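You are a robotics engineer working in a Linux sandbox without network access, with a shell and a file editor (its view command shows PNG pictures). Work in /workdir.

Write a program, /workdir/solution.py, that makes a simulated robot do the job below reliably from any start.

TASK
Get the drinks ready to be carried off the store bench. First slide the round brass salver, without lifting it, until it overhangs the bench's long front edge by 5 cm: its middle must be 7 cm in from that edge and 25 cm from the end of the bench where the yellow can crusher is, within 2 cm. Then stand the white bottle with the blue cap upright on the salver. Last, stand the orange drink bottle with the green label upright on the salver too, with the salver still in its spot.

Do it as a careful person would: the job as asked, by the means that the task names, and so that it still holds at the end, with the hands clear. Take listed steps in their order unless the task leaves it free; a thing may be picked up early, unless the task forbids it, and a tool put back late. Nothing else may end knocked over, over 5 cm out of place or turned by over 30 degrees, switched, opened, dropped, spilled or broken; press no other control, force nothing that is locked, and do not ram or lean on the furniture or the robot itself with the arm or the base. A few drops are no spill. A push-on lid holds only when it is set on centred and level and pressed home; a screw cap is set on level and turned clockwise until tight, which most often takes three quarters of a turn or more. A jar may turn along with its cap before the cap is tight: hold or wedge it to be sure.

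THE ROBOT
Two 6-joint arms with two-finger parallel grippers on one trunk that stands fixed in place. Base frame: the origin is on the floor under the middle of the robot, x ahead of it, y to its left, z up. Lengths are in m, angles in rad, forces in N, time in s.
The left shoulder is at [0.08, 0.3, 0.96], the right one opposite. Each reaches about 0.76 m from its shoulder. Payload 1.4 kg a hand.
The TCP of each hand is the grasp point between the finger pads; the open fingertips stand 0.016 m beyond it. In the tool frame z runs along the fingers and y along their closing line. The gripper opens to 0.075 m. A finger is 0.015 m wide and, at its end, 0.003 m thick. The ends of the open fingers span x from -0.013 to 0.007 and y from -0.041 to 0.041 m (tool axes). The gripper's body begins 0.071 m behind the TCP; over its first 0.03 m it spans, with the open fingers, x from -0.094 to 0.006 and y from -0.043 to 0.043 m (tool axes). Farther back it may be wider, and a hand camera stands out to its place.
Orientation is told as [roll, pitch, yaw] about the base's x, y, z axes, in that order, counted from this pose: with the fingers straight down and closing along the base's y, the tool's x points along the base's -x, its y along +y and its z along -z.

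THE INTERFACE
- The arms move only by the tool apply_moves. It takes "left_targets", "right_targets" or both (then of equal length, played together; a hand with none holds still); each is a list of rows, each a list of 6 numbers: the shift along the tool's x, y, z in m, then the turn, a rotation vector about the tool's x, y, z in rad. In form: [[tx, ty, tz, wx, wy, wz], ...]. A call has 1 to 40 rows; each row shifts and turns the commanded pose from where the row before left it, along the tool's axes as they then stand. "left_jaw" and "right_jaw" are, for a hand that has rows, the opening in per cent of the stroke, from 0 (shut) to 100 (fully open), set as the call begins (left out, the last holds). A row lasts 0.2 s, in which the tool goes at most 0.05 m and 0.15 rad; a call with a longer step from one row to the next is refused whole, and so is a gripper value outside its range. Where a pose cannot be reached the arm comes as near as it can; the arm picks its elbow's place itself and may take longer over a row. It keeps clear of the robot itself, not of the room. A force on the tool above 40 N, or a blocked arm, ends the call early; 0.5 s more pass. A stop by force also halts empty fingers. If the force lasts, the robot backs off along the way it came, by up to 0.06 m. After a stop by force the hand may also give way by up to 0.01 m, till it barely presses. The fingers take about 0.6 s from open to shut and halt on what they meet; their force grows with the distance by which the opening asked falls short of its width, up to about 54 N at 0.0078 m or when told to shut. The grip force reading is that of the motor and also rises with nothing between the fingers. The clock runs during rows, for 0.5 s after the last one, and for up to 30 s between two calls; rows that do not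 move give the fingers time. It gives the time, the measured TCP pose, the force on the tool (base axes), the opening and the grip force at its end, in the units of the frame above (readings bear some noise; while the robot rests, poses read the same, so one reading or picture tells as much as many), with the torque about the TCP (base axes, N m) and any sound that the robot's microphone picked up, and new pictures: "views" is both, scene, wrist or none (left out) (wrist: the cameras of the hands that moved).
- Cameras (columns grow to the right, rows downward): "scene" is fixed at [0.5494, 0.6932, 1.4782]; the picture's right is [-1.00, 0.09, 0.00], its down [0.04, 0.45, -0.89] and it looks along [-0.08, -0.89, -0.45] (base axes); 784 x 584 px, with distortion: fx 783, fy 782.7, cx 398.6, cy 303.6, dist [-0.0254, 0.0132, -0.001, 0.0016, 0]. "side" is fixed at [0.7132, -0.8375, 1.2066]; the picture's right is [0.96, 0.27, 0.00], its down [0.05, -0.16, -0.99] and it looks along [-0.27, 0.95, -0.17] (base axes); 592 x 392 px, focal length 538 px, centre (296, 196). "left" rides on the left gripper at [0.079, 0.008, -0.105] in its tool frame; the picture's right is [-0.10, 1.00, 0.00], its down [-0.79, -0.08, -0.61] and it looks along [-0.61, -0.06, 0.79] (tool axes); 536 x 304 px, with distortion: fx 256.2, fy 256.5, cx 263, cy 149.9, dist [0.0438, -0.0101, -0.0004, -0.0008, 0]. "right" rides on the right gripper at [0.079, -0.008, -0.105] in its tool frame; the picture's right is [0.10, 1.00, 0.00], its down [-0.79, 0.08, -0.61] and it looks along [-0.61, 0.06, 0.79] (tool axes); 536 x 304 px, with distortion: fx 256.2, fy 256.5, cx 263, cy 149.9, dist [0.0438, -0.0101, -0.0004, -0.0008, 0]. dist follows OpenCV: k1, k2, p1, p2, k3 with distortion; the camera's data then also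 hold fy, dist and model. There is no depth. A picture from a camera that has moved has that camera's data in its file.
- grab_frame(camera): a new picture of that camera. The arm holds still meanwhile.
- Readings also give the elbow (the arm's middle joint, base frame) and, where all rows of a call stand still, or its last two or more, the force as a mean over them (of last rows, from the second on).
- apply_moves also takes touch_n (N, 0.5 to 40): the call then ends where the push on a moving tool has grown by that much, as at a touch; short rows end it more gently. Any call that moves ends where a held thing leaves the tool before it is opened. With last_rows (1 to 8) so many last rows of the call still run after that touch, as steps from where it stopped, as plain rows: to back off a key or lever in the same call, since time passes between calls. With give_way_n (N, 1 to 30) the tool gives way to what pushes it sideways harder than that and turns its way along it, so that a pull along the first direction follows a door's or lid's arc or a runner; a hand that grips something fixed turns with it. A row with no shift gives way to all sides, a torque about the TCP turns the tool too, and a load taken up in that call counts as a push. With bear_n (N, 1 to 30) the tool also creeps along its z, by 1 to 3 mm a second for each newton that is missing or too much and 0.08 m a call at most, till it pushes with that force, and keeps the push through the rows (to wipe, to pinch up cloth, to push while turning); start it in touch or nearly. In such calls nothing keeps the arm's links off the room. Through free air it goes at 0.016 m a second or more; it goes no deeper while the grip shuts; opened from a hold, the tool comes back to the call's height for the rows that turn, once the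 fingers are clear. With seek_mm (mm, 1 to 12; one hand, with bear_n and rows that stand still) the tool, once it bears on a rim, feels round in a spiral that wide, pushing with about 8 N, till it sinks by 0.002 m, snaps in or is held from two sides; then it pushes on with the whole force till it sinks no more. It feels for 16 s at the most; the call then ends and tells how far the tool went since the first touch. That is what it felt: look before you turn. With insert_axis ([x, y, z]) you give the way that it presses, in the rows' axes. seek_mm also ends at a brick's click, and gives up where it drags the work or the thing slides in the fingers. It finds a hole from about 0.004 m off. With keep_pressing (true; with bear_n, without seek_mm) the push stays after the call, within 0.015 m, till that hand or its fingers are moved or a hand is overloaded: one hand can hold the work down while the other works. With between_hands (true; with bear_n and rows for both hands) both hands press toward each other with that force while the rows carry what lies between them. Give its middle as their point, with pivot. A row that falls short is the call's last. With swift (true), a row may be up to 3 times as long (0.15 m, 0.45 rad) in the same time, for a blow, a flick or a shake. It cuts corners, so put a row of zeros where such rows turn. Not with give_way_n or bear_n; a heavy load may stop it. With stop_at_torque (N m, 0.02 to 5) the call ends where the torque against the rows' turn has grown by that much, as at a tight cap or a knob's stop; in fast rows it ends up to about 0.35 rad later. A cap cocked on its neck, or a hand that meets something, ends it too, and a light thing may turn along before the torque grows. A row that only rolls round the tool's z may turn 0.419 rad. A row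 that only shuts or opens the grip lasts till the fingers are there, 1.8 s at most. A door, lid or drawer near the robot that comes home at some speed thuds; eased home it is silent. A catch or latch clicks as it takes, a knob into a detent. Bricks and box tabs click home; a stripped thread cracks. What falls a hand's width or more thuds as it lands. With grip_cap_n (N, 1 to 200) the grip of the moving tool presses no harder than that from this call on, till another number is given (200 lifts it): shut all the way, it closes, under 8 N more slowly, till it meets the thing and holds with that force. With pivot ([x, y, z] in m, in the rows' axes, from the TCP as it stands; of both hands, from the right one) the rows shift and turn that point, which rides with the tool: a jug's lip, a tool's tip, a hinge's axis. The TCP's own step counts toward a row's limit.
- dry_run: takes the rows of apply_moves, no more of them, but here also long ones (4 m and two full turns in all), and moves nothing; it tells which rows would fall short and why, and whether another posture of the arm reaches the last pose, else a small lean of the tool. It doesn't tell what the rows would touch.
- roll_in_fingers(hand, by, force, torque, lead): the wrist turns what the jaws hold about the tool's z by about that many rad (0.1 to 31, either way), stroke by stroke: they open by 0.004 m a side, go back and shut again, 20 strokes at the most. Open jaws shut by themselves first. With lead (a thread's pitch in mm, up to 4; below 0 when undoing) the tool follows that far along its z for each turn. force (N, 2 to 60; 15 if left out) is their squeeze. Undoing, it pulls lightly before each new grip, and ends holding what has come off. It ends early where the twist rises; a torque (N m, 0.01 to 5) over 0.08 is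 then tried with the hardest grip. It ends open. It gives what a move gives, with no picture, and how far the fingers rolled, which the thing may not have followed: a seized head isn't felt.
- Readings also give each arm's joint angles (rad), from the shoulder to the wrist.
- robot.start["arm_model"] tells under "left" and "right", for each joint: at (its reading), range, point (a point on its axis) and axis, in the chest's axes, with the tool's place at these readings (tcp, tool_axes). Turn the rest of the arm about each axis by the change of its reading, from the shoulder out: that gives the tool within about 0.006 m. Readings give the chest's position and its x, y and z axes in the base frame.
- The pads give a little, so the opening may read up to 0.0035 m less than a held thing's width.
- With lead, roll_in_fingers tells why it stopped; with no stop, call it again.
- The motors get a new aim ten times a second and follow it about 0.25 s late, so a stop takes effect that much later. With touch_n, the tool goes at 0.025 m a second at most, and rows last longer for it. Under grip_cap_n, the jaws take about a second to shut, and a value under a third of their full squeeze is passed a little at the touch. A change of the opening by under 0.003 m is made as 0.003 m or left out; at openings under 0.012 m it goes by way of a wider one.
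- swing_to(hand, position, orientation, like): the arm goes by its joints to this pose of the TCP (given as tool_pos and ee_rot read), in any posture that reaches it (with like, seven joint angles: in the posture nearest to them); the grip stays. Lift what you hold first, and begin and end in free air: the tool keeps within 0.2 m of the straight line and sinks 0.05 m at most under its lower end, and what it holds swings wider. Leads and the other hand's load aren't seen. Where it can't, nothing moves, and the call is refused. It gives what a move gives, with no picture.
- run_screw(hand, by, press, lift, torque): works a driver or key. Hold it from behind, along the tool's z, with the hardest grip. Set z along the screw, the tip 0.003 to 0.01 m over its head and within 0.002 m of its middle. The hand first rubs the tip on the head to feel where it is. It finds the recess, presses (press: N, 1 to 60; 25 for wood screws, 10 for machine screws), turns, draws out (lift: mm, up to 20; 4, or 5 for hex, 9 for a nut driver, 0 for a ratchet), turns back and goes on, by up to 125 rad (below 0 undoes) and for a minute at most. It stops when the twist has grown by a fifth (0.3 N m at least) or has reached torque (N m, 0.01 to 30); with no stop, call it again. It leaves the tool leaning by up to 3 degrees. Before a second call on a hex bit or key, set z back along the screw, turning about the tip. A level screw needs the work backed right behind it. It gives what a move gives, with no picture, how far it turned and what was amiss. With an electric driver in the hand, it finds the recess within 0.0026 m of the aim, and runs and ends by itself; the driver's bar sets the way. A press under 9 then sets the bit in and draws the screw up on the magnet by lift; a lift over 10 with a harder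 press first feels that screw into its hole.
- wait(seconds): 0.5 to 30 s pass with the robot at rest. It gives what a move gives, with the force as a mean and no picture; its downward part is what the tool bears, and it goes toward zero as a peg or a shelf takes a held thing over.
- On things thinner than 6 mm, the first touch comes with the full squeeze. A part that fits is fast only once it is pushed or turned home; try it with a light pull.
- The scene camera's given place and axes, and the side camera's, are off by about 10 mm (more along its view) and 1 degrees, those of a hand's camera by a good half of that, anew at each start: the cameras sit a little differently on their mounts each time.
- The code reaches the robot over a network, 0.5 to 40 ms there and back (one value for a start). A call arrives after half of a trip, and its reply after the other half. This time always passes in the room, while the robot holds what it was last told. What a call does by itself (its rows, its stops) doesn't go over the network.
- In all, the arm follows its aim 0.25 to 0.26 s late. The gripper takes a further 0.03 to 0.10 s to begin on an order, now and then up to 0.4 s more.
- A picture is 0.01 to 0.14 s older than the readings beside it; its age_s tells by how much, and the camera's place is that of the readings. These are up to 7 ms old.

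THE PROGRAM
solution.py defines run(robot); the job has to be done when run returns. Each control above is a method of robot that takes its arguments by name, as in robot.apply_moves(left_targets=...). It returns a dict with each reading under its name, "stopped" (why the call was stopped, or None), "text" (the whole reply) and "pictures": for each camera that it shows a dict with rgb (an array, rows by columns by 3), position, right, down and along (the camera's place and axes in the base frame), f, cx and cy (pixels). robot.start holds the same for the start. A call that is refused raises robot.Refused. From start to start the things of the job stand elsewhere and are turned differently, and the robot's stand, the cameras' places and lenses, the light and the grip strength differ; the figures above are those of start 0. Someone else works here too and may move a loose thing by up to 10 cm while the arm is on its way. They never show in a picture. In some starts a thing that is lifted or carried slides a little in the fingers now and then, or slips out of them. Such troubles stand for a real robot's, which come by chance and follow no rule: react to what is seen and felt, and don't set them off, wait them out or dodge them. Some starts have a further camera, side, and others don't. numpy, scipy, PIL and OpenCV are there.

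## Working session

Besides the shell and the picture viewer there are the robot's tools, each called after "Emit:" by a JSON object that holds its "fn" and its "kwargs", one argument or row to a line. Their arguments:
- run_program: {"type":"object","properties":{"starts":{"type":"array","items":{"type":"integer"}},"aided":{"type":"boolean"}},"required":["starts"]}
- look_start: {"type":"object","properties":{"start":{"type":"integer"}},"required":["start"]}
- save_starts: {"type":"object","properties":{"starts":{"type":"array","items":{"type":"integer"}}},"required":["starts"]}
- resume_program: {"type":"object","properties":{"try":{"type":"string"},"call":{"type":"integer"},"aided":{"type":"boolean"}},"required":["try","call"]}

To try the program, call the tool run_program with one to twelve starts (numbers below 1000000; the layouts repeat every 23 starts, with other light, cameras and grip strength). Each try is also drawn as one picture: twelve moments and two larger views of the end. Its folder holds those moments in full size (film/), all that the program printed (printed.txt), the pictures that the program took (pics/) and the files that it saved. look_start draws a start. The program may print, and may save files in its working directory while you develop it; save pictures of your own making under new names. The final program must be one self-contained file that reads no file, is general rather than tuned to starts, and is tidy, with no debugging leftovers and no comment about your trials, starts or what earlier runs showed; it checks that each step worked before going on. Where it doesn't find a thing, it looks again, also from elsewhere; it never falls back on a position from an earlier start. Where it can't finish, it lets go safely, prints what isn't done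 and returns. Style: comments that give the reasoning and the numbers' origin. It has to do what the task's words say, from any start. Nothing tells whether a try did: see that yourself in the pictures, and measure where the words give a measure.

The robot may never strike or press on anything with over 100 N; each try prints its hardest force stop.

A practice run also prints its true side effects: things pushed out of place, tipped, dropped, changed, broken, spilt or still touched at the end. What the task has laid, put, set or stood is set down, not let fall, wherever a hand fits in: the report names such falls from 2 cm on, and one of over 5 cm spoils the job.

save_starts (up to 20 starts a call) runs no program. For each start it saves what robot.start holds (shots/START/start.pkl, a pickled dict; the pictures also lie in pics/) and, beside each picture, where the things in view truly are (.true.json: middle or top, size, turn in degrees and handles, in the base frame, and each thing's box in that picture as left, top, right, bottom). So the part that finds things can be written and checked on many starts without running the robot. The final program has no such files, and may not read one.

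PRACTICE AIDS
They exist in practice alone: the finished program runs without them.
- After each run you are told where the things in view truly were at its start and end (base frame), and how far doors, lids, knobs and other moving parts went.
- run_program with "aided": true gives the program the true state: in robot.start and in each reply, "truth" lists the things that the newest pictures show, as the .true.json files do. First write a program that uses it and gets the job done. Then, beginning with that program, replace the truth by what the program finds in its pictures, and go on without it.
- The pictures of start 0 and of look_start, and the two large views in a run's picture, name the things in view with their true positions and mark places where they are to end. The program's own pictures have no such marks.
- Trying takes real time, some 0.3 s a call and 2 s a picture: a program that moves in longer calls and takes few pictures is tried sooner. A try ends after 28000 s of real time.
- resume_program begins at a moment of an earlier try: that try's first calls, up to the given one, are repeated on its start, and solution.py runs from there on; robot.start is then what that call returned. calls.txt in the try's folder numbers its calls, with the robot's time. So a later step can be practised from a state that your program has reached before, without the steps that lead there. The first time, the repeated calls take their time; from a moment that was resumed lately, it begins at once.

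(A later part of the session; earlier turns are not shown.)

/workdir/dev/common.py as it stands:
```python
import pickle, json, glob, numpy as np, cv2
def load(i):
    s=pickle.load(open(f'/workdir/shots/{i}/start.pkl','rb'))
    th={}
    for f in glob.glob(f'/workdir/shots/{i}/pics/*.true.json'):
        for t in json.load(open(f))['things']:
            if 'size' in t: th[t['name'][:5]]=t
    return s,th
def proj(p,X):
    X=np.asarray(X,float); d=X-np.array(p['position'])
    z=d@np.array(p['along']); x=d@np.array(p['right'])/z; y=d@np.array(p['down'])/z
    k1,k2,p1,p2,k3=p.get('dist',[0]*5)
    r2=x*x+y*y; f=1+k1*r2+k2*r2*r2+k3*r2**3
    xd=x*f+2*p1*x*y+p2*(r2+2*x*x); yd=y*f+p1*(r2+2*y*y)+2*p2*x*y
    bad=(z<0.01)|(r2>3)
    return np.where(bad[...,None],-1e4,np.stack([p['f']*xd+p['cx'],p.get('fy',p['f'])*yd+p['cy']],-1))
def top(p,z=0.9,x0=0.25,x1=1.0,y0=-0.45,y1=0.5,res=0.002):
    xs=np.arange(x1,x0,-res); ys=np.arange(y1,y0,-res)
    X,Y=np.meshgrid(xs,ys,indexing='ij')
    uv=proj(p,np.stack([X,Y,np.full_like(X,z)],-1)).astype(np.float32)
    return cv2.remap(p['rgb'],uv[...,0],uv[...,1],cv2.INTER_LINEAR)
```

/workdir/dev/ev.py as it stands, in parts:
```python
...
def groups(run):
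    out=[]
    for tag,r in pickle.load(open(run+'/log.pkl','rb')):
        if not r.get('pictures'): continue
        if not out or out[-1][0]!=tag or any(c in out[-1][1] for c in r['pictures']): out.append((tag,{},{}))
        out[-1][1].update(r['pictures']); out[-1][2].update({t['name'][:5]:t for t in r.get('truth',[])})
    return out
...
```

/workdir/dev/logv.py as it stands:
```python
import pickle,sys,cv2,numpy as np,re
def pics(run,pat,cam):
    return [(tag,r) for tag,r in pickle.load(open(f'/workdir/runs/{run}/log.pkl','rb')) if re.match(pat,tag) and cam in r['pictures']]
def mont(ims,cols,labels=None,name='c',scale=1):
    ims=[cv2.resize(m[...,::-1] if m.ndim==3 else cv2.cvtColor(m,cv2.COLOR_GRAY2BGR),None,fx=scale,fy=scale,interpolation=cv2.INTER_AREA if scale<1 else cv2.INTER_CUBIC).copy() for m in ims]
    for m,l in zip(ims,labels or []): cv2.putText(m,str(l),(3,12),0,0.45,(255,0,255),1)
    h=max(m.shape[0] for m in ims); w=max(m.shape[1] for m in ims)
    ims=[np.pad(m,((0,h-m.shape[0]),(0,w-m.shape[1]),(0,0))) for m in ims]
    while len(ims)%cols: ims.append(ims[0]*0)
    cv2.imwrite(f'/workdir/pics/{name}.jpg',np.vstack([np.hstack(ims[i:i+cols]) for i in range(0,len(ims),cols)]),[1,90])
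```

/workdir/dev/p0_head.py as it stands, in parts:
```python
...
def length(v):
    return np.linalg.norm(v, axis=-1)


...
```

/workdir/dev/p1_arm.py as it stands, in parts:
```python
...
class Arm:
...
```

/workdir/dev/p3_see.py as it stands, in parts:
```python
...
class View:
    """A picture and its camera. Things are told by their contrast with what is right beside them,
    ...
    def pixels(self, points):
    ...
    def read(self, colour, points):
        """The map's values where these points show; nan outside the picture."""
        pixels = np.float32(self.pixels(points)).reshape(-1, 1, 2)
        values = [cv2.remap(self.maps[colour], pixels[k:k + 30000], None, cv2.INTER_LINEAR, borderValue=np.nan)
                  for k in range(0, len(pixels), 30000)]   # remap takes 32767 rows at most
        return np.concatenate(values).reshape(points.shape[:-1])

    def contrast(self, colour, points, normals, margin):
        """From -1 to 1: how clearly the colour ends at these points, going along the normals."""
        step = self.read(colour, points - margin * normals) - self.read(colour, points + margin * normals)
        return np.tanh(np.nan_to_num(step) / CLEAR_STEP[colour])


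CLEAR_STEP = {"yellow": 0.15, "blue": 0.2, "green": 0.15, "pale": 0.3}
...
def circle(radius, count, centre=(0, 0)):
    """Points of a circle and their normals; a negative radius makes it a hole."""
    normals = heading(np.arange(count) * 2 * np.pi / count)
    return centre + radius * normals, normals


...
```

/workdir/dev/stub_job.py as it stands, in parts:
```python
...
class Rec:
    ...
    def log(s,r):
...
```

View /workdir/pics/c.jpg

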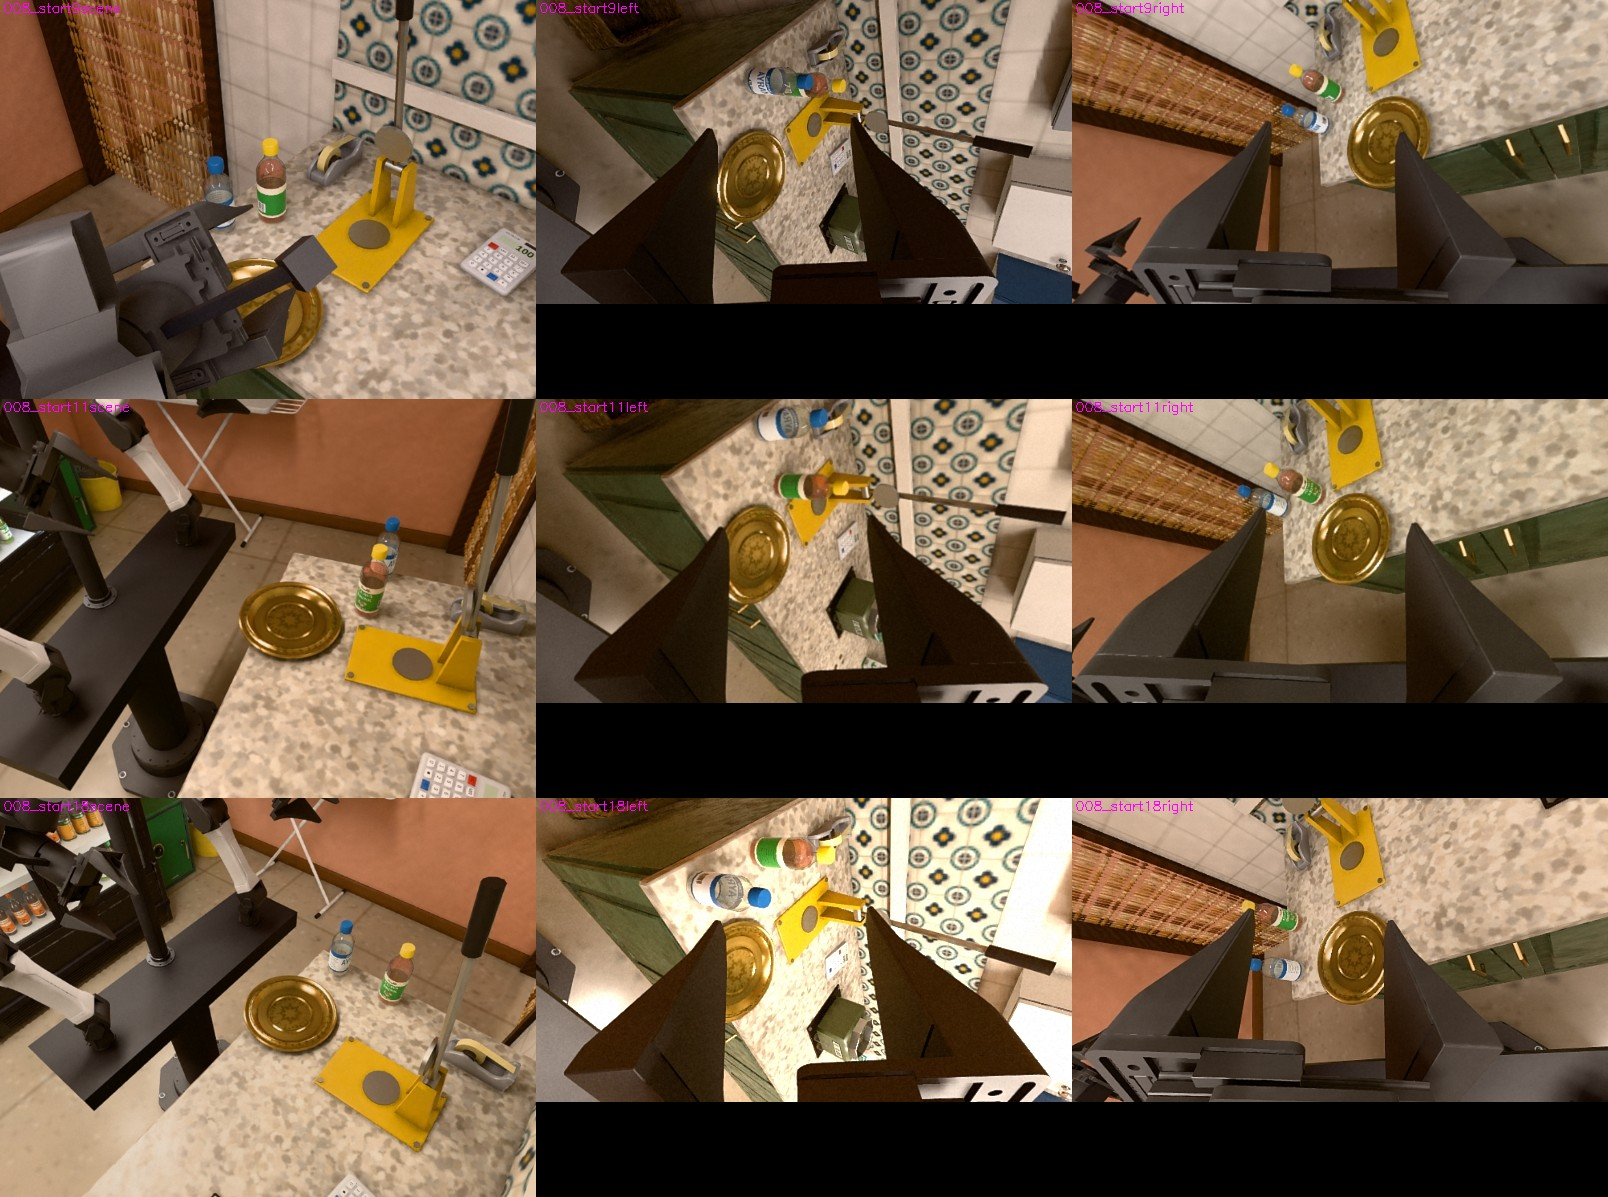

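```bash
cd /workdir/dev && python3 - <<'E'
import json,glob
seen=set()
for f in sorted(glob.glob('/workdir/shots/0/pics/*.true.json')):
    for t in json.load(open(f))['things']:
        if t['name'] in seen: continue
        seen.add(t['name']); print(t)
import cv2
from common import *
s,th=load(0)
m=s['pictures']['scene']['rgb'][280:480,330:530]; a=cv2.resize(m,None,fx=4,fy=4,interpolation=cv2.INTER_CUBIC)
m=s['pictures']['side']['rgb'][192:392,130:330]; b=cv2.resize(m,None,fx=4,fy=4,interpolation=cv2.INTER_CUBIC)
from logv import mont
mont([a,b],2)
E
```

```text
{'name': 'brass salver', 'centre': [0.514, -0.256, 0.909], 'size': [0.237, 0.237, 0.018], 'yaw': 177.0, 'tilt': 0, 'foot_top_z': [0.9, 0.918]}
{'name': 'ayran bottle', 'centre': [0.515, 0.15, 0.985], 'size': [0.058, 0.055, 0.17], 'yaw': -146.0, 'tilt': 0, 'foot_top_z': [0.9, 1.07], 'box': [7, 278, 102, 310]}
{'name': 'guava drink bottle', 'centre': [0.741, 0.045, 0.995], 'size': [0.06, 0.057, 0.19], 'yaw': 37.0, 'tilt': 0, 'foot_top_z': [0.9, 1.09]}
```

View /workdir/pics/c.jpg

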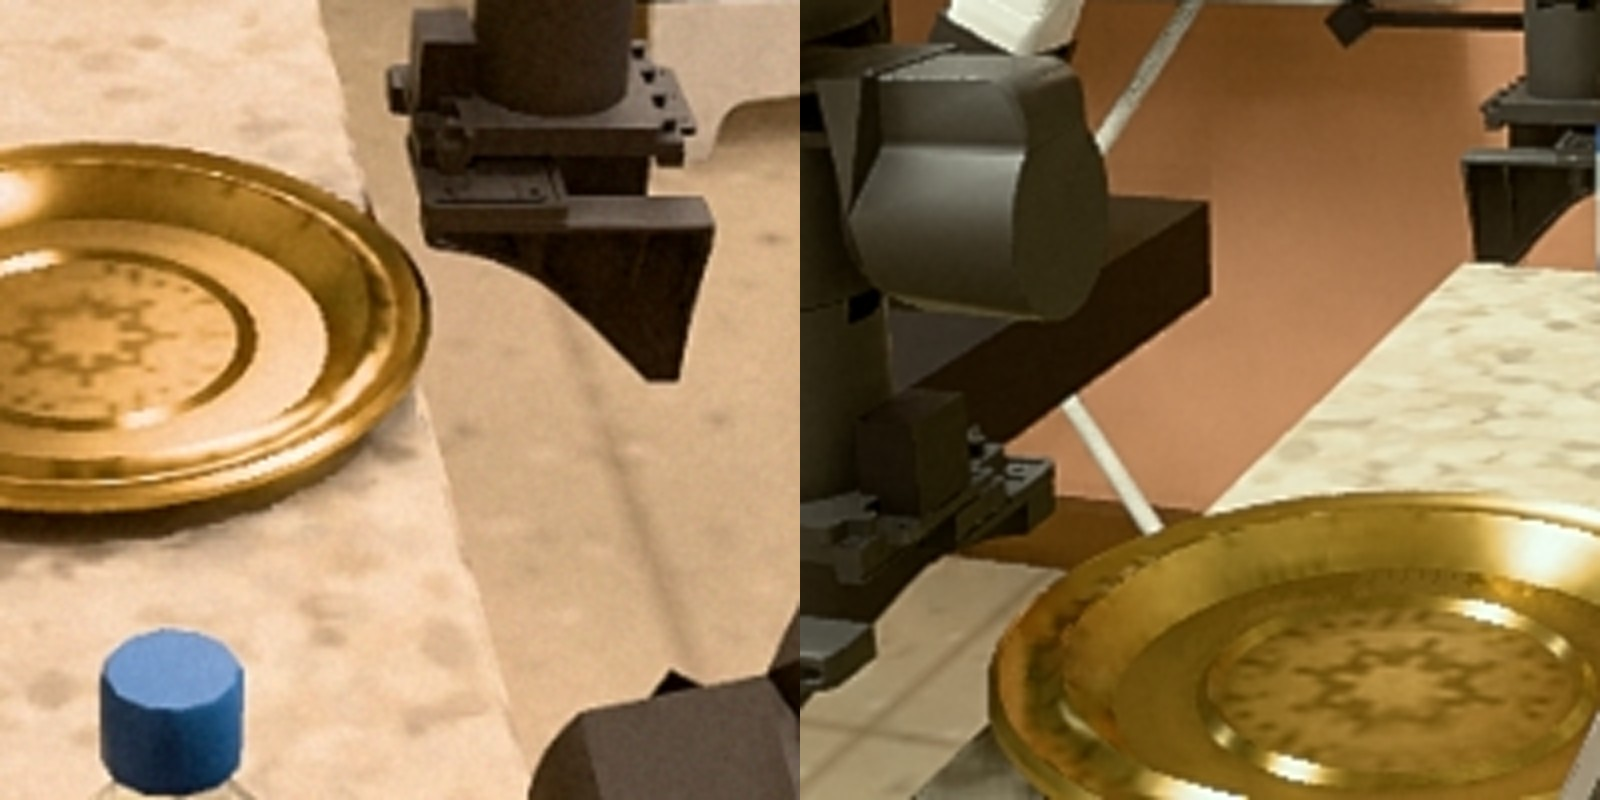

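```bash
cd /workdir/dev && python3 - <<'E'
import pickle
seen={}
for tag,r in pickle.load(open('../runs/008_start0/log.pkl','rb')):
    for t in r.get('truth',[]): seen[t['name']]=t
for t in seen.values(): print(str(t)[:330])
E
```

```text
{'name': 'brass salver', 'centre': [0.514, -0.256, 0.909], 'size': [0.237, 0.237, 0.018], 'yaw': 177.0, 'tilt': 0, 'foot_top_z': [0.9, 0.918]}
{'name': 'ayran bottle', 'centre': [0.515, 0.15, 0.985], 'size': [0.058, 0.055, 0.17], 'yaw': -146.0, 'tilt': 0, 'foot_top_z': [0.9, 1.07]}
{'name': 'guava drink bottle', 'centre': [0.741, 0.045, 0.995], 'size': [0.06, 0.057, 0.19], 'yaw': 37.0, 'tilt': 0, 'foot_top_z': [0.9, 1.09]}
```

```bash
cd /workdir/dev && python3 - <<'E'
import pickle
seen={}
for tag,r in pickle.load(open('../runs/008_start4/log.pkl','rb')):
    for t in r.get('truth',[]): seen.setdefault(t['name'],t)
for t in seen.values(): print(str(t)[:330])
E
ls ../runs/008_start0 ../runs/008_start4; cat ../runs/008_start0/printed.txt | tail -8; cat ../start0/pics/000_scene.json | head -c 1500
```

```text
{'name': 'brass salver', 'centre': [0.558, -0.136, 0.909], 'size': [0.237, 0.237, 0.018], 'yaw': 11.0, 'tilt': 0, 'foot_top_z': [0.9, 0.918]}
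{'name': 'store bench', 'top': [0.72, -0.8, 0.9], 'size': [2.04, 0.5], 'yaw': 90.0}
{'name': 'ayran bottle', 'centre': [0.53, 0.216, 0.985], 'size': [0.058, 0.055, 0.17], 'yaw': 6.0, 'tilt': 0, 'foot_top_z': [0.9, 1.07]}
{'name': 'guava drink bottle', 'centre': [0.736, 0.077, 0.995], 'size': [0.06, 0.057, 0.19], 'yaw': -9.0, 'tilt': 0, 'foot_top_z': [0.9, 1.09]}
{'name': 'can crusher lever', 'centre': [0.832, -0.05, 1.248], 'handles': [[0.808, -0.05, 1.399]], 'moves': 'turns', 'axis': [0.0, -1.0, 0.0], 'pivot': [0.872, -0.05, 1.035], 'now': -0.0, 'shut_open': [0.0, 88.0]}
{'name': 'calculator', 'centre': [0.9, -0.299, 0.91], 'size': [0.1, 0.145, 0.02], 'yaw': -100.0, 'tilt': 0, 'foot_top_z': [0.9, 0.92]}
{'name': 'tape dispenser', 'centre': [0.95, 0.14, 0.936], 'size': [0.15, 0.058, 0.072], 'yaw': -180.0, 'tilt': 0, 'foot_top_z': [0.9, 0.972]}
../runs/008_start0:
calls.txt
film
film.png
log.pkl
pics
printed.txt
solution.py

../runs/008_start4:
calls.txt
film
film.png
log.pkl
pics
printed.txt
solution.py
  File "solution.py", line 338, in run
    try: job(robot)
         ~~~^^^^^^^
  File "solution.py", line 354, in job
    corner=np.array(tr(r,'store bench')['top'][:2])+[-0.28,1.05] if tr(r,'store bench') else np.array(tr(r,'can crusher')['centre'][:2])+[-0.392,0.3]; spot=corner+[0.07,-0.25]
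                                                                                                      ~~~~~~~~~~~~~~~~~~~^^^^^^^^^^
TypeError: 'NoneType' object is not subscriptable
{"position": [0.5494, 0.6932, 1.4782], "right": [-0.9957, 0.0923, 0.0], "down": [0.0418, 0.4512, -0.8914], "along": [-0.0823, -0.8876, -0.4532], "f": 783.0, "cx": 398.6, "cy": 303.6, "fy": 782.7, "dist": [-0.0254, 0.0132, -0.001, 0.0016, 0], "model": "radial", "age_s": 0.118}
```

```bash
cd /workdir/dev && python3 - <<'E'
from logv import *
ims=[];lab=[]
for run in ('008_start4','008_start11','008_start18','008_start15','008_start29'):
    for tag in ('pre guava','near guava','at guava'):
        t,r=pics(run,tag,'left')[0]
        ims.append(r['pictures']['left']['rgb']); lab.append(run+tag)
mont(ims,3,lab,scale=0.9)
from common import *
for i in range(23):
    s,th=load(i)
    print(i,[ (k,th[k]['centre'][:2]) for k in ('brass','ayran','guava') if k in th], th.get('store',{}).get('top'), list(s['pictures']))
E
```

```text
0 [('brass', [0.514, -0.256]), ('ayran', [0.515, 0.15]), ('guava', [0.741, 0.045])] None ['scene', 'right', 'left', 'side']
1 [('brass', [0.51, -0.145]), ('ayran', [0.441, 0.244]), ('guava', [0.677, 0.144])] None ['scene', 'right', 'left', 'side']
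2 [('brass', [0.503, 0.053]), ('ayran', [0.471, 0.28]), ('guava', [0.775, 0.263])] None ['scene', 'right', 'left', 'side']
3 [('brass', [0.518, -0.157]), ('ayran', [0.506, 0.213]), ('guava', [0.659, 0.185])] None ['scene', 'right', 'left', 'side']
4 [('brass', [0.558, -0.136]), ('ayran', [0.53, 0.216]), ('guava', [0.736, 0.077])] None ['scene', 'right', 'left', 'side']
5 [('brass', [0.55, -0.083]), ('ayran', [0.564, 0.215]), ('guava', [0.693, 0.233])] None ['scene', 'right', 'left', 'side']
6 [('brass', [0.491, -0.14]), ('ayran', [0.502, 0.213]), ('guava', [0.654, 0.074])] None ['scene', 'right', 'left', 'side']
7 [('brass', [0.5, -0.112]), ('ayran', [0.537, 0.264]), ('guava', [0.704, 0.148])] None ['scene', 'right', 'left', 'side']
8 [('brass', [0.464, -0.154]), ('ayran', [0.593, 0.193]), ('guava', [0.618, 0.275])] None ['scene', 'right', 'left']
9 [('brass', [0.524, -0.181]), ('ayran', [0.585, 0.205]), ('guava', [0.675, 0.144])] [0.67, -0.8, 0.9] ['scene', 'right', 'left', 'side']
10 [('brass', [0.493, -0.032]), ('ayran', [0.459, 0.233]), ('guava', [0.685, 0.263])] None ['scene', 'right', 'left', 'side']
11 [('brass', [0.506, -0.162]), ('ayran', [0.644, 0.277]), ('guava', [0.63, 0.135])] None ['scene', 'right', 'left', 'side']
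12 [('brass', [0.516, -0.204]), ('ayran', [0.509, 0.2]), ('guava', [0.743, 0.218])] None ['scene', 'right', 'left', 'side']
13 [('brass', [0.504, -0.077]), ('ayran', [0.497, 0.247]), ('guava', [0.731, 0.199])] None ['scene', 'right', 'left', 'side']
14 [('brass', [0.461, -0.109]), ('ayran', [0.394, 0.246]), ('guava', [0.61, 0.146])] None ['scene', 'right', 'left', 'side']
15 [('brass', [0.505, -0.001]), ('ayran', [0.601, 0.317]), ('guava', [0.775, 0.284])] [0.67, -0.7, 0.9] ['scene', 'right', 'left', 'side']
16 [('brass', [0.5, -0.083]), ('ayran', [0.493, 0.25]), ('guava', [0.61, 0.231])] None ['scene', 'right', 'left', 'side']
17 [('brass', [0.56, -0.148]), ('ayran', [0.476, 0.075]), ('guava', [0.771, 0.112])] None ['scene', 'right', 'left', 'side']
18 [('brass', [0.458, -0.161]), ('ayran', [0.428, 0.254]), ('guava', [0.591, 0.251])] None ['scene', 'right', 'left', 'side']
19 [('brass', [0.5, -0.055]), ('ayran', [0.53, 0.233]), ('guava', [0.641, 0.207])] None ['scene', 'right', 'left', 'side']
20 [('brass', [0.522, -0.2]), ('ayran', [0.53, 0.113]), ('guava', [0.695, 0.084])] None ['scene', 'right', 'left', 'side']
21 [('brass', [0.499, -0.067]), ('ayran', [0.441, 0.189]), ('guava', [0.741, 0.162])] [0.67, -0.8, 0.9] ['scene', 'right', 'left', 'side']
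22 [('brass', [0.458, -0.084]), ('ayran', [0.514, 0.219]), ('guava', [0.67, 0.121])] None ['scene', 'right', 'left', 'side']
```

View /workdir/pics/c.jpg

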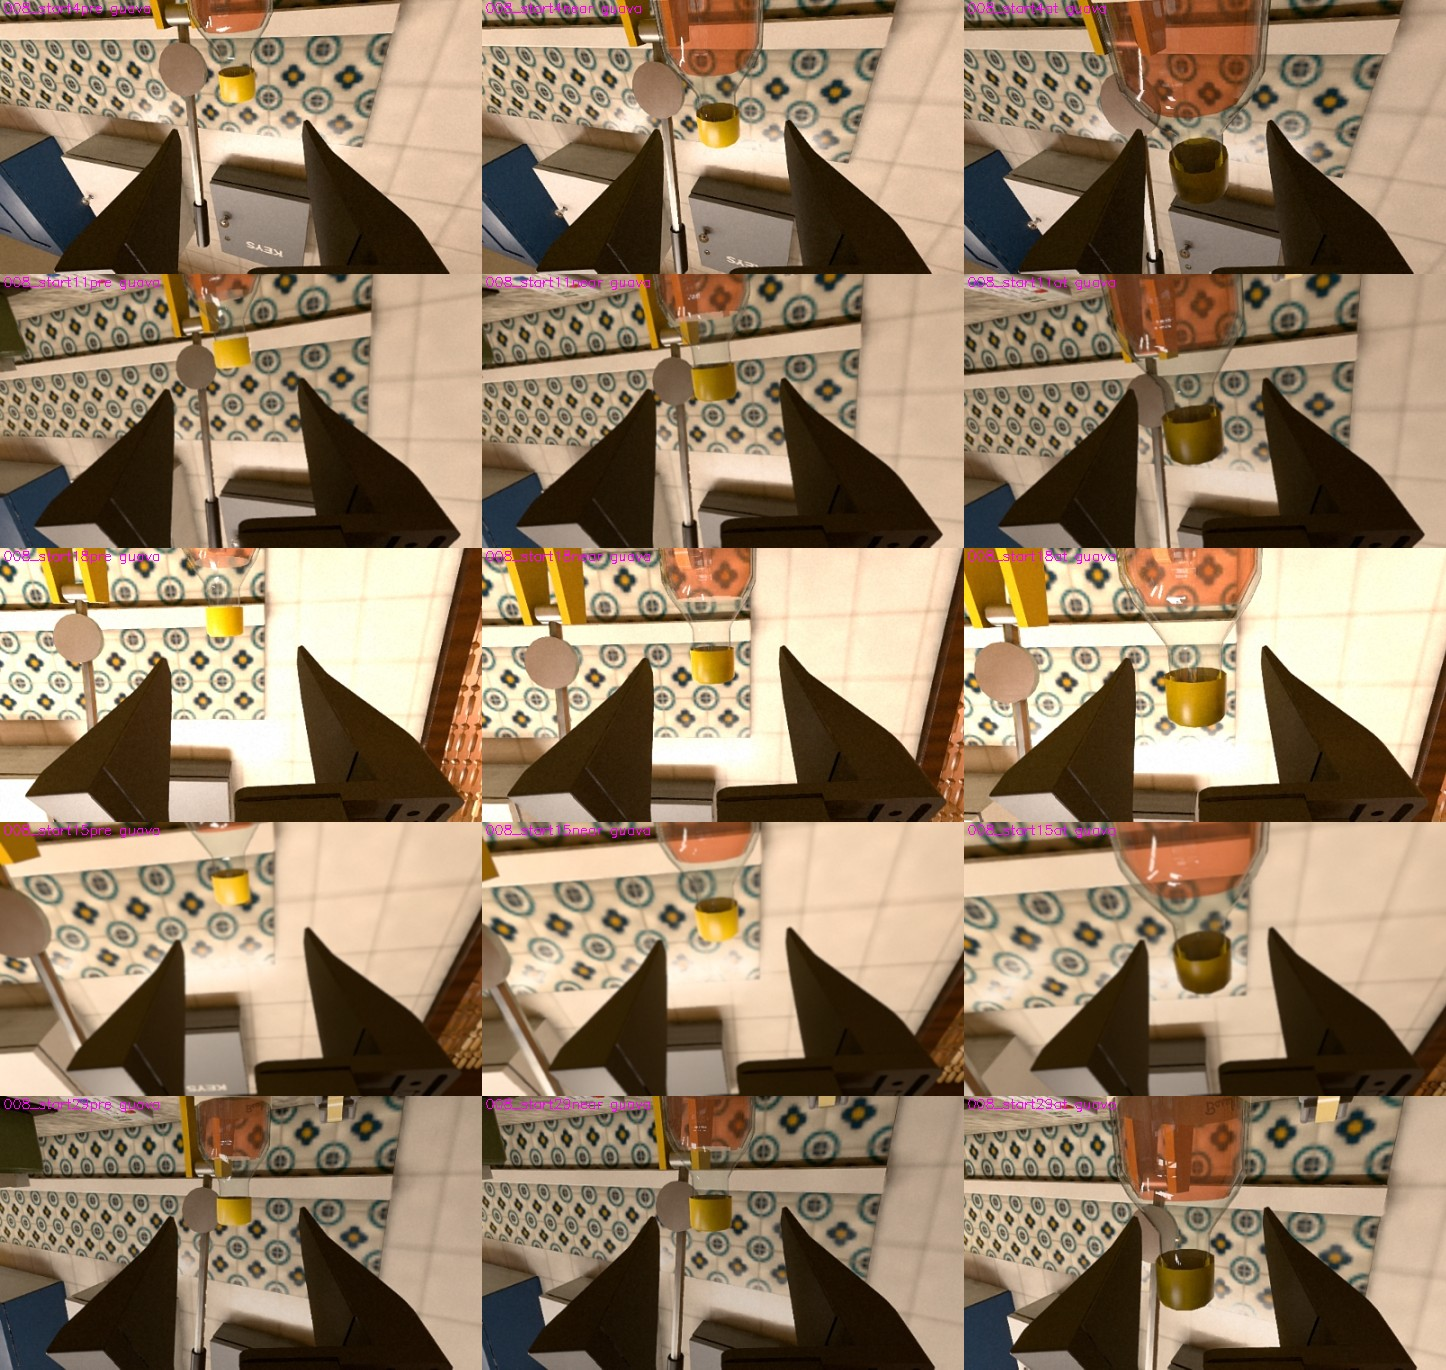

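```bash
cd /workdir/dev && rm keep.pkl && cat > fing.py <<'E'
from ev import *
class Fake: pass
D=[]
for run in sorted(glob.glob('../runs/008*')):
    st=int(run.split('start')[1]); s=pickle.load(open(f'../shots/{st}/start.pkl','rb')); f=Fake(); f.start=s
    G=groups(run)
    for side in ('left','right'):
        a=Arm(f,side); p=dict(s['pictures'][side]); P=a.pose
        p['position']=(np.array(p['position'])-P.p)@P.R
        for k in ('right','down','along'): p[k]=np.array(p[k])@P.R
        ims=[g[1][side]['rgb'] for g in G if side in g[1] and re.match('survey|find|pre|near|end',g[0])]+[p['rgb']]
        p['rgb']=np.max(ims,0); D.append((st,side,p,ims[:-1]))
        print(st,side,p['position']*1000,p['along'],p['f'],p['rgb'].shape,len(ims))
pickle.dump(D,open('fing.pkl','wb'))
out=[]
for st,side,p,ims in D[2:10]:
    v=View(p,False); m=cv2.resize(p['rgb'],None,fx=1.5,fy=1.5); m=np.uint8(255*(m/255)**0.7)
    for s in (-1,1):
        for X in ([0.007,s*.0375,.016],[0.007,s*.0375,-.03],[-.013,s*.0375,-.004],[-.03,s*.0375,-.05]):
            cv2.circle(m,tuple(np.int32(v.pixels(np.array(X))*1.5)),2,(255,0,0),-1)
    out.append(m[130:,100:780])
mont(out,2)
E
python3 fing.py
```

```text
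0 left [  79.22    8.37 -105.46] [-0.61 -0.06  0.79] 256.2 (304, 536, 3) 2
0 right [  79.22   -7.87 -104.88] [-0.61  0.06  0.79] 256.2 (304, 536, 3) 2
11 left [  79.09    8.1  -105.29] [-0.61 -0.06  0.79] 256.2 (304, 536, 3) 12
11 right [  79.55   -7.47 -104.72] [-0.61  0.06  0.79] 256.2 (304, 536, 3) 9
14 left [  79.06    8.39 -105.28] [-0.61 -0.06  0.79] 256.2 (304, 536, 3) 9
14 right [  79.36   -7.65 -104.49] [-0.61  0.06  0.79] 256.2 (304, 536, 3) 7
15 left [  79.09    8.38 -104.92] [-0.61 -0.06  0.79] 256.2 (304, 536, 3) 12
15 right [  79.15   -7.52 -104.7 ] [-0.61  0.06  0.79] 256.2 (304, 536, 3) 9
18 left [  78.96    8.48 -105.2 ] [-0.61 -0.06  0.79] 256.2 (304, 536, 3) 9
18 right [  79.48   -7.87 -104.56] [-0.61  0.06  0.79] 256.2 (304, 536, 3) 7
2 left [  79.06    8.5  -105.14] [-0.61 -0.06  0.79] 256.2 (304, 536, 3) 2
2 right [  79.34   -7.77 -104.78] [-0.61  0.06  0.79] 256.2 (304, 536, 3) 2
21 left [  79.15    8.74 -105.34] [-0.61 -0.06  0.79] 256.2 (304, 536, 3) 12
21 right [  79.19   -7.66 -104.63] [-0.61  0.06  0.79] 256.2 (304, 536, 3) 9
29 left [  79.32    8.6  -105.14] [-0.61 -0.06  0.79] 256.2 (304, 536, 3) 9
29 right [  79.38   -7.69 -105.01] [-0.61  0.06  0.79] 256.2 (304, 536, 3) 7
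35 left [  78.84    8.57 -105.17] [-0.61 -0.06  0.79] 256.2 (304, 536, 3) 9
35 right [  79.44   -7.96 -104.62] [-0.61  0.06  0.79] 256.2 (304, 536, 3) 7
4 left [  78.89    8.54 -105.4 ] [-0.61 -0.06  0.79] 256.2 (304, 536, 3) 9
4 right [  79.51   -7.78 -104.58] [-0.61  0.06  0.79] 256.2 (304, 536, 3) 7
8 left [  78.86    8.53 -105.44] [-0.61 -0.06  0.79] 256.2 (304, 536, 3) 2
8 right [  79.58   -7.66 -105.03] [-0.61  0.06  0.79] 256.2 (304, 536, 3) 2
9 left [  79.08    8.65 -104.93] [-0.61 -0.06  0.79] 256.2 (304, 536, 3) 9
9 right [  79.39   -7.8  -104.7 ] [-0.61  0.06  0.79] 256.2 (304, 536, 3) 7
```

View /workdir/pics/c.jpg

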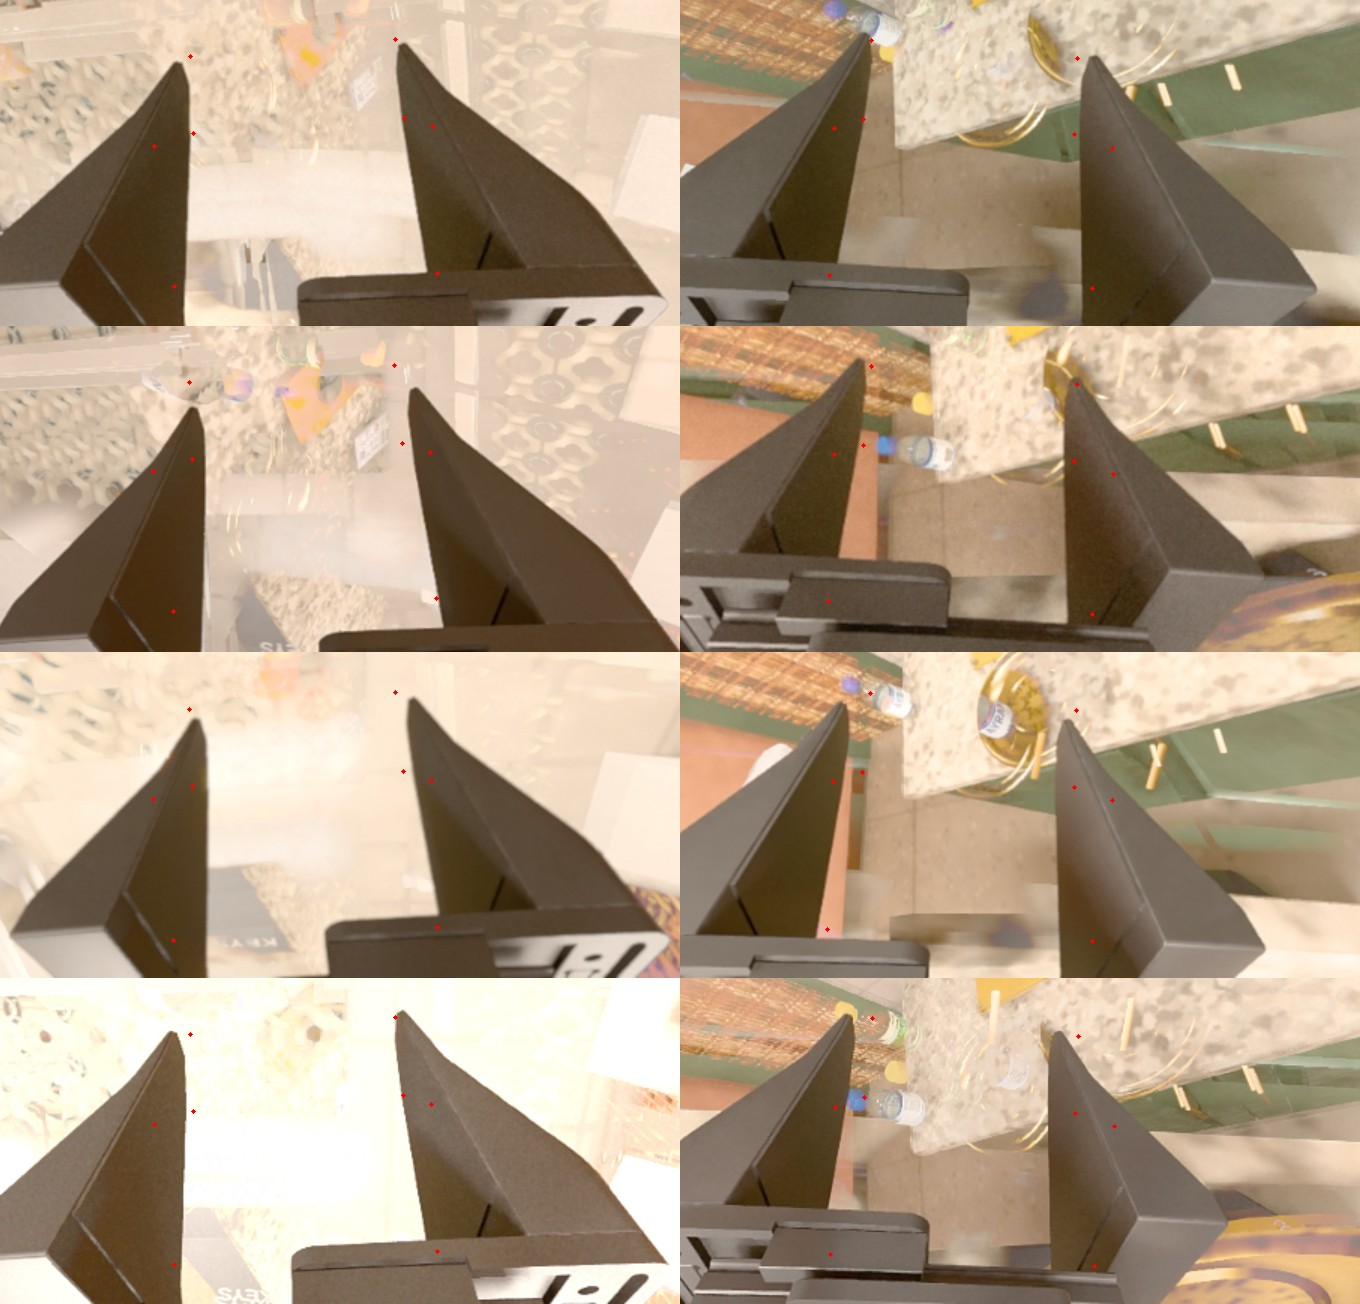

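```bash
cd /workdir/dev && cat > fing2.py <<'E'
from ev import *
from scipy.optimize import minimize
D=pickle.load(open('fing.pkl','rb'))
CLEAR_STEP['dark']=1.0
def mk(p,rgb):
    v=View({**p,'rgb':rgb},False); v.maps={'dark':-np.log(cv2.GaussianBlur(np.float32(rgb),(0,0),0.7).max(2)+60)}; return v
def outline(m,cam):
    c=np.array([[m[0],.0375,-0.03],[m[1],.0375,m[2]],[m[3],.0375,.016],[m[3],m[4],m[5]],[.006,m[6],m[7]],[.006,m[8],-0.035]])
    P=[];N=[]
    for s in (-1,1):
        for a,b,n in zip(c[:-1]*[1,s,1],c[1:]*[1,s,1],(8,3,1,6,4)):
            pts=a+(np.arange(n)[:,None]+.5)/n*(b-a); nn=s*np.cross(b-a,pts-cam); P.append(pts); N.append(nn/length(nn)[:,None])
    return np.concatenate(P),np.concatenate(N)
def cube(c,reach,step):
    t=np.arange(-round(reach/step),round(reach/step)+1)*step
    return c+np.stack(np.meshgrid(t,t,t),-1).reshape(-1,3)
def fit(v,m):
    P,N=outline(m,v.given.p); c=np.zeros(3)
    for reach,step,mg in (.018,.003,.003),(.004,.001,.0015),(.001,.0005,.001):
        S=cube(c,reach,step); sc=v.contrast('dark',S[:,None]+P,N,mg).mean(1); c=S[sc.argmax()]
    return c,sc.max()
m=np.array([-.025,-.004,.01,.003,.04,.015,.046,-.012,.056])
V=[mk(p,p['rgb']) for st,side,p,ims in D]
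P,N=outline(m,V[0].given.p); print(N[0],P[0])
for it in range(4):
    F=[fit(v,m) for v in V]; C=np.array([f[0] for f in F]); print(np.mean([f[1] for f in F]),C.mean(0)*1000,C.std(0)*1000); C-=C.mean(0)
    def cost(x,mg):
        return -sum(v.contrast('dark',outline(x/1000,v.given.p)[0]+c,outline(x/1000,v.given.p)[1],mg).mean() for v,c in zip(V,C))
    for mg in (.003,.001): m=minimize(cost,m*1000,args=(mg,),method='Nelder-Mead',options=dict(maxfev=500,initial_simplex=m*1000+np.r_[np.zeros((1,9)),np.eye(9)*1.5])).x/1000
    print(m*1000)
out=[]
for (st,side,p,ims),v in zip(D,V):
    c,s=fit(v,m); E=[fit(mk(p,i),m) for i in ims]
    print(st,side,c*1000,round(s,2),'singles: max dev',np.abs([e[0]-c for e in E]).max(0)*1000,'score',np.array([min(e[1] for e in E),max(e[1] for e in E)]))
    im=cv2.resize(p['rgb'],None,fx=2,fy=2)
    for u in v.pixels(outline(m,v.given.p)[0]+c): cv2.circle(im,tuple(np.int32(u*2+1)),1,(255,0,0),-1)
    out.append(im[190:480,220:860])
mont(out[2:6],2)
E
time python3 fing2.py
```

```text
[-0.3   0.94  0.16] [-0.02 -0.04 -0.03]
0.30968347 [-1.06 -0.83  3.94] [4.12 4.76 5.14]
[-36.96  -5.81  10.85   5.6   40.72  16.41  45.17 -10.48  55.36]
0.49895844 [-0.1  -0.9   0.17] [3.67 4.74 4.59]
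[-35.86  -8.64   9.15   7.2   40.54  11.14  41.54   8.1   53.21]
0.5027753 [-0.04 -0.88  0.04] [3.67 4.65 4.33]
[-34.96 -17.37  -2.04   8.73  40.08   5.31  41.92   6.25  53.8 ]
0.50049585 [-0.21 -0.85  0.19] [3.66 4.74 4.45]
[-34.94 -17.76  -3.     8.08  40.49   7.26  42.46   2.22  54.24]
0 left [ 0.5 -6.   4. ] 0.51 singles: max dev [0. 0. 0.] score [0.52 0.52]
0 right [1.  2.5 2. ] 0.41 singles: max dev [0.5 0.  1. ] score [0.4 0.4]
11 left [ 3. -1. -5.] 0.68 singles: max dev [0.5 0.  2. ] score [0.46 0.7 ]
11 right [ 6.5  0.5 -4.5] 0.39 singles: max dev [0.5 0.  1. ] score [0.32 0.38]
14 left [-4.   3.5 -7.5] 0.68 singles: max dev [0.5 0.5 1.5] score [0.43 0.65]
14 right [ 3. -3.  2.] 0.46 singles: max dev [0.5 0.5 3. ] score [0.27 0.45]
15 left [-1.5  4.5 -1.5] 0.64 singles: max dev [0.5 0.5 1.5] score [0.46 0.64]
15 right [ 0.5 -6.5 -5. ] 0.46 singles: max dev [1.  0.5 3. ] score [0.29 0.45]
18 left [ 6.  -1.5 -4. ] 0.61 singles: max dev [0.5 0.  3. ] score [0.53 0.7 ]
18 right [-0.5 -8.5  7. ] 0.48 singles: max dev [0.  0.5 1.5] score [0.4  0.46]
2 left [-2.  -1.5  8. ] 0.42 singles: max dev [0.  0.5 1. ] score [0.47 0.47]
2 right [ 6.   0.5 -1.5] 0.41 singles: max dev [0.  0.5 0.5] score [0.4 0.4]
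21 left [-1. -7.  2.] 0.52 singles: max dev [1.  0.5 3. ] score [0.34 0.61]
21 right [-3.5 -1.   3. ] 0.41 singles: max dev [0.5 0.  1.5] score [0.3  0.39]
29 left [-1.5  0.5 -5. ] 0.66 singles: max dev [0.5 0.  2. ] score [0.44 0.66]
29 right [-2.   5.5  1. ] 0.36 singles: max dev [0.5 0.  1.5] score [0.33 0.37]
35 left [-3.5 -2.   3.5] 0.61 singles: max dev [0.5 0.5 1.5] score [0.52 0.62]
35 right [ 3.  -9.5  4.5] 0.41 singles: max dev [0.  0.  0.5] score [0.33 0.39]
4 left [-6.5  2.  -7. ] 0.67 singles: max dev [0.5 0.  3. ] score [0.42 0.65]
4 right [2.5 7.5 7. ] 0.33 singles: max dev [2.5 2.  7. ] score [0.16 0.28]
8 left [1.  3.5 1. ] 0.56 singles: max dev [0. 0. 0.] score [0.58 0.58]
8 right [-4.5  5.   6.5] 0.33 singles: max dev [0.  0.  0.5] score [0.32 0.32]
9 left [ 0.5 -9.  -1. ] 0.67 singles: max dev [0.5 0.5 2. ] score [0.45 0.67]
9 right [-7.   0.5  5. ] 0.43 singles: max dev [0.5 0.  3.5] score [0.24 0.43]
real	1m16.971s
user	1m14.932s
sys	0m2.240s
```

View /workdir/pics/c.jpg

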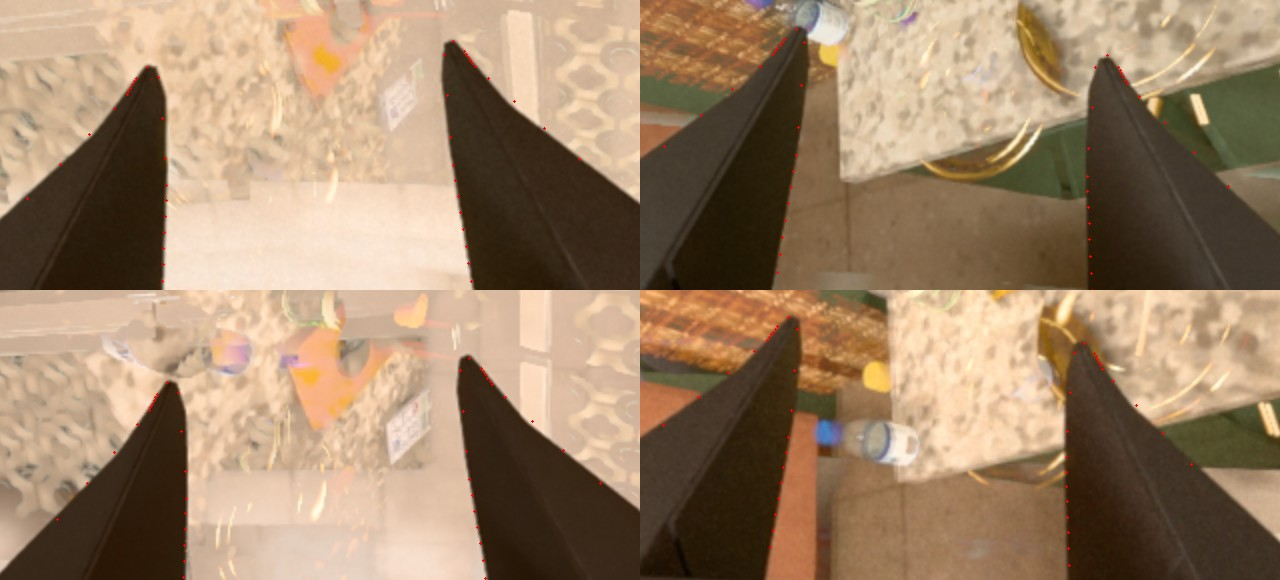

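```bash
cd /workdir/dev && cat > fing3.py <<'E'
src=open('fing2.py').read().split("m=np.array")[0]; exec(src)
m=np.array([-36.96,-5.81,10.85,5.6,40.72,16.41,45.17,-10.48,55.36])/1000
V=[mk(p,p['rgb']) for st,side,p,ims in D]
C=np.array([fit(v,m)[0] for v in V]); print(C.mean(0)*1000); C-=C.mean(0)*[1,0,1]
def edge(fn,ts):
    out=[]
    for (st,side,p,ims),v,c in zip(D,V,C):
        if side!='left' or len(ims)<5: continue
        row=[]
        for s in (-1,1):
            val=np.exp(-v.read('dark',np.array([fn(t) for t in ts])*[1,s,1]+c)); d=val[8:]-val[:-8]; row.append(ts[4+np.nanargmax(d)])
        out.append(row)
    return np.median(out,0)*1000,np.std(out,0)*1000
for z in (.016,.014,.012,.008,.004,0,-.01,-.02,-.03,-.04):
    print(z,'inner x',*edge(lambda t:[t,.0375,z],np.arange(.004,-.05,-.0002)),'outer y',*edge(lambda t:[.005,t,z],np.arange(.038,.07,.0002)))
print('tip z',*edge(lambda t:[.005,.0395,t],np.arange(0,.03,.0002)))
E
python3 fing3.py
```

```text
[-0.1  -0.9   0.15]
0.016 inner x [-3.6 -6.8] [1.95 3.7 ] outer y [42.  41.4] [0.27 0.28]
0.014 inner x [-4.8 -5.8] [1.23 1.74] outer y [42.2 41.6] [0.29 0.36]
0.012 inner x [-6.2 -6.8] [0.69 1.58] outer y [42.6 42. ] [0.25 0.31]
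0.008 inner x [ -9.8 -10.2] [1.2  2.19] outer y [43.2 42.8] [0.39 0.25]
0.004 inner x [-13.  -13.4] [1.28 2.24] outer y [44.  43.4] [0.37 0.33]
0 inner x [-17.  -18.4] [0.7  1.96] outer y [44.8 44. ] [0.29 0.27]
-0.01 inner x [-23.4 -23.2] [0.52 1.82] outer y [46.8 45.8] [0.35 0.39]
-0.02 inner x [-30.2 -27.2] [0.76 1.46] outer y [50.8 49.8] [0.51 0.49]
-0.03 inner x [-37.6 -34.6] [0.95 1.59] outer y [54.8 54. ] [0.68 0.6 ]
-0.04 inner x [-43.6 -40.4] [1.04 4.38] outer y [59.  58.2] [0.64 0.69]
tip z [17.2 17.4] [0.6  0.76]
```

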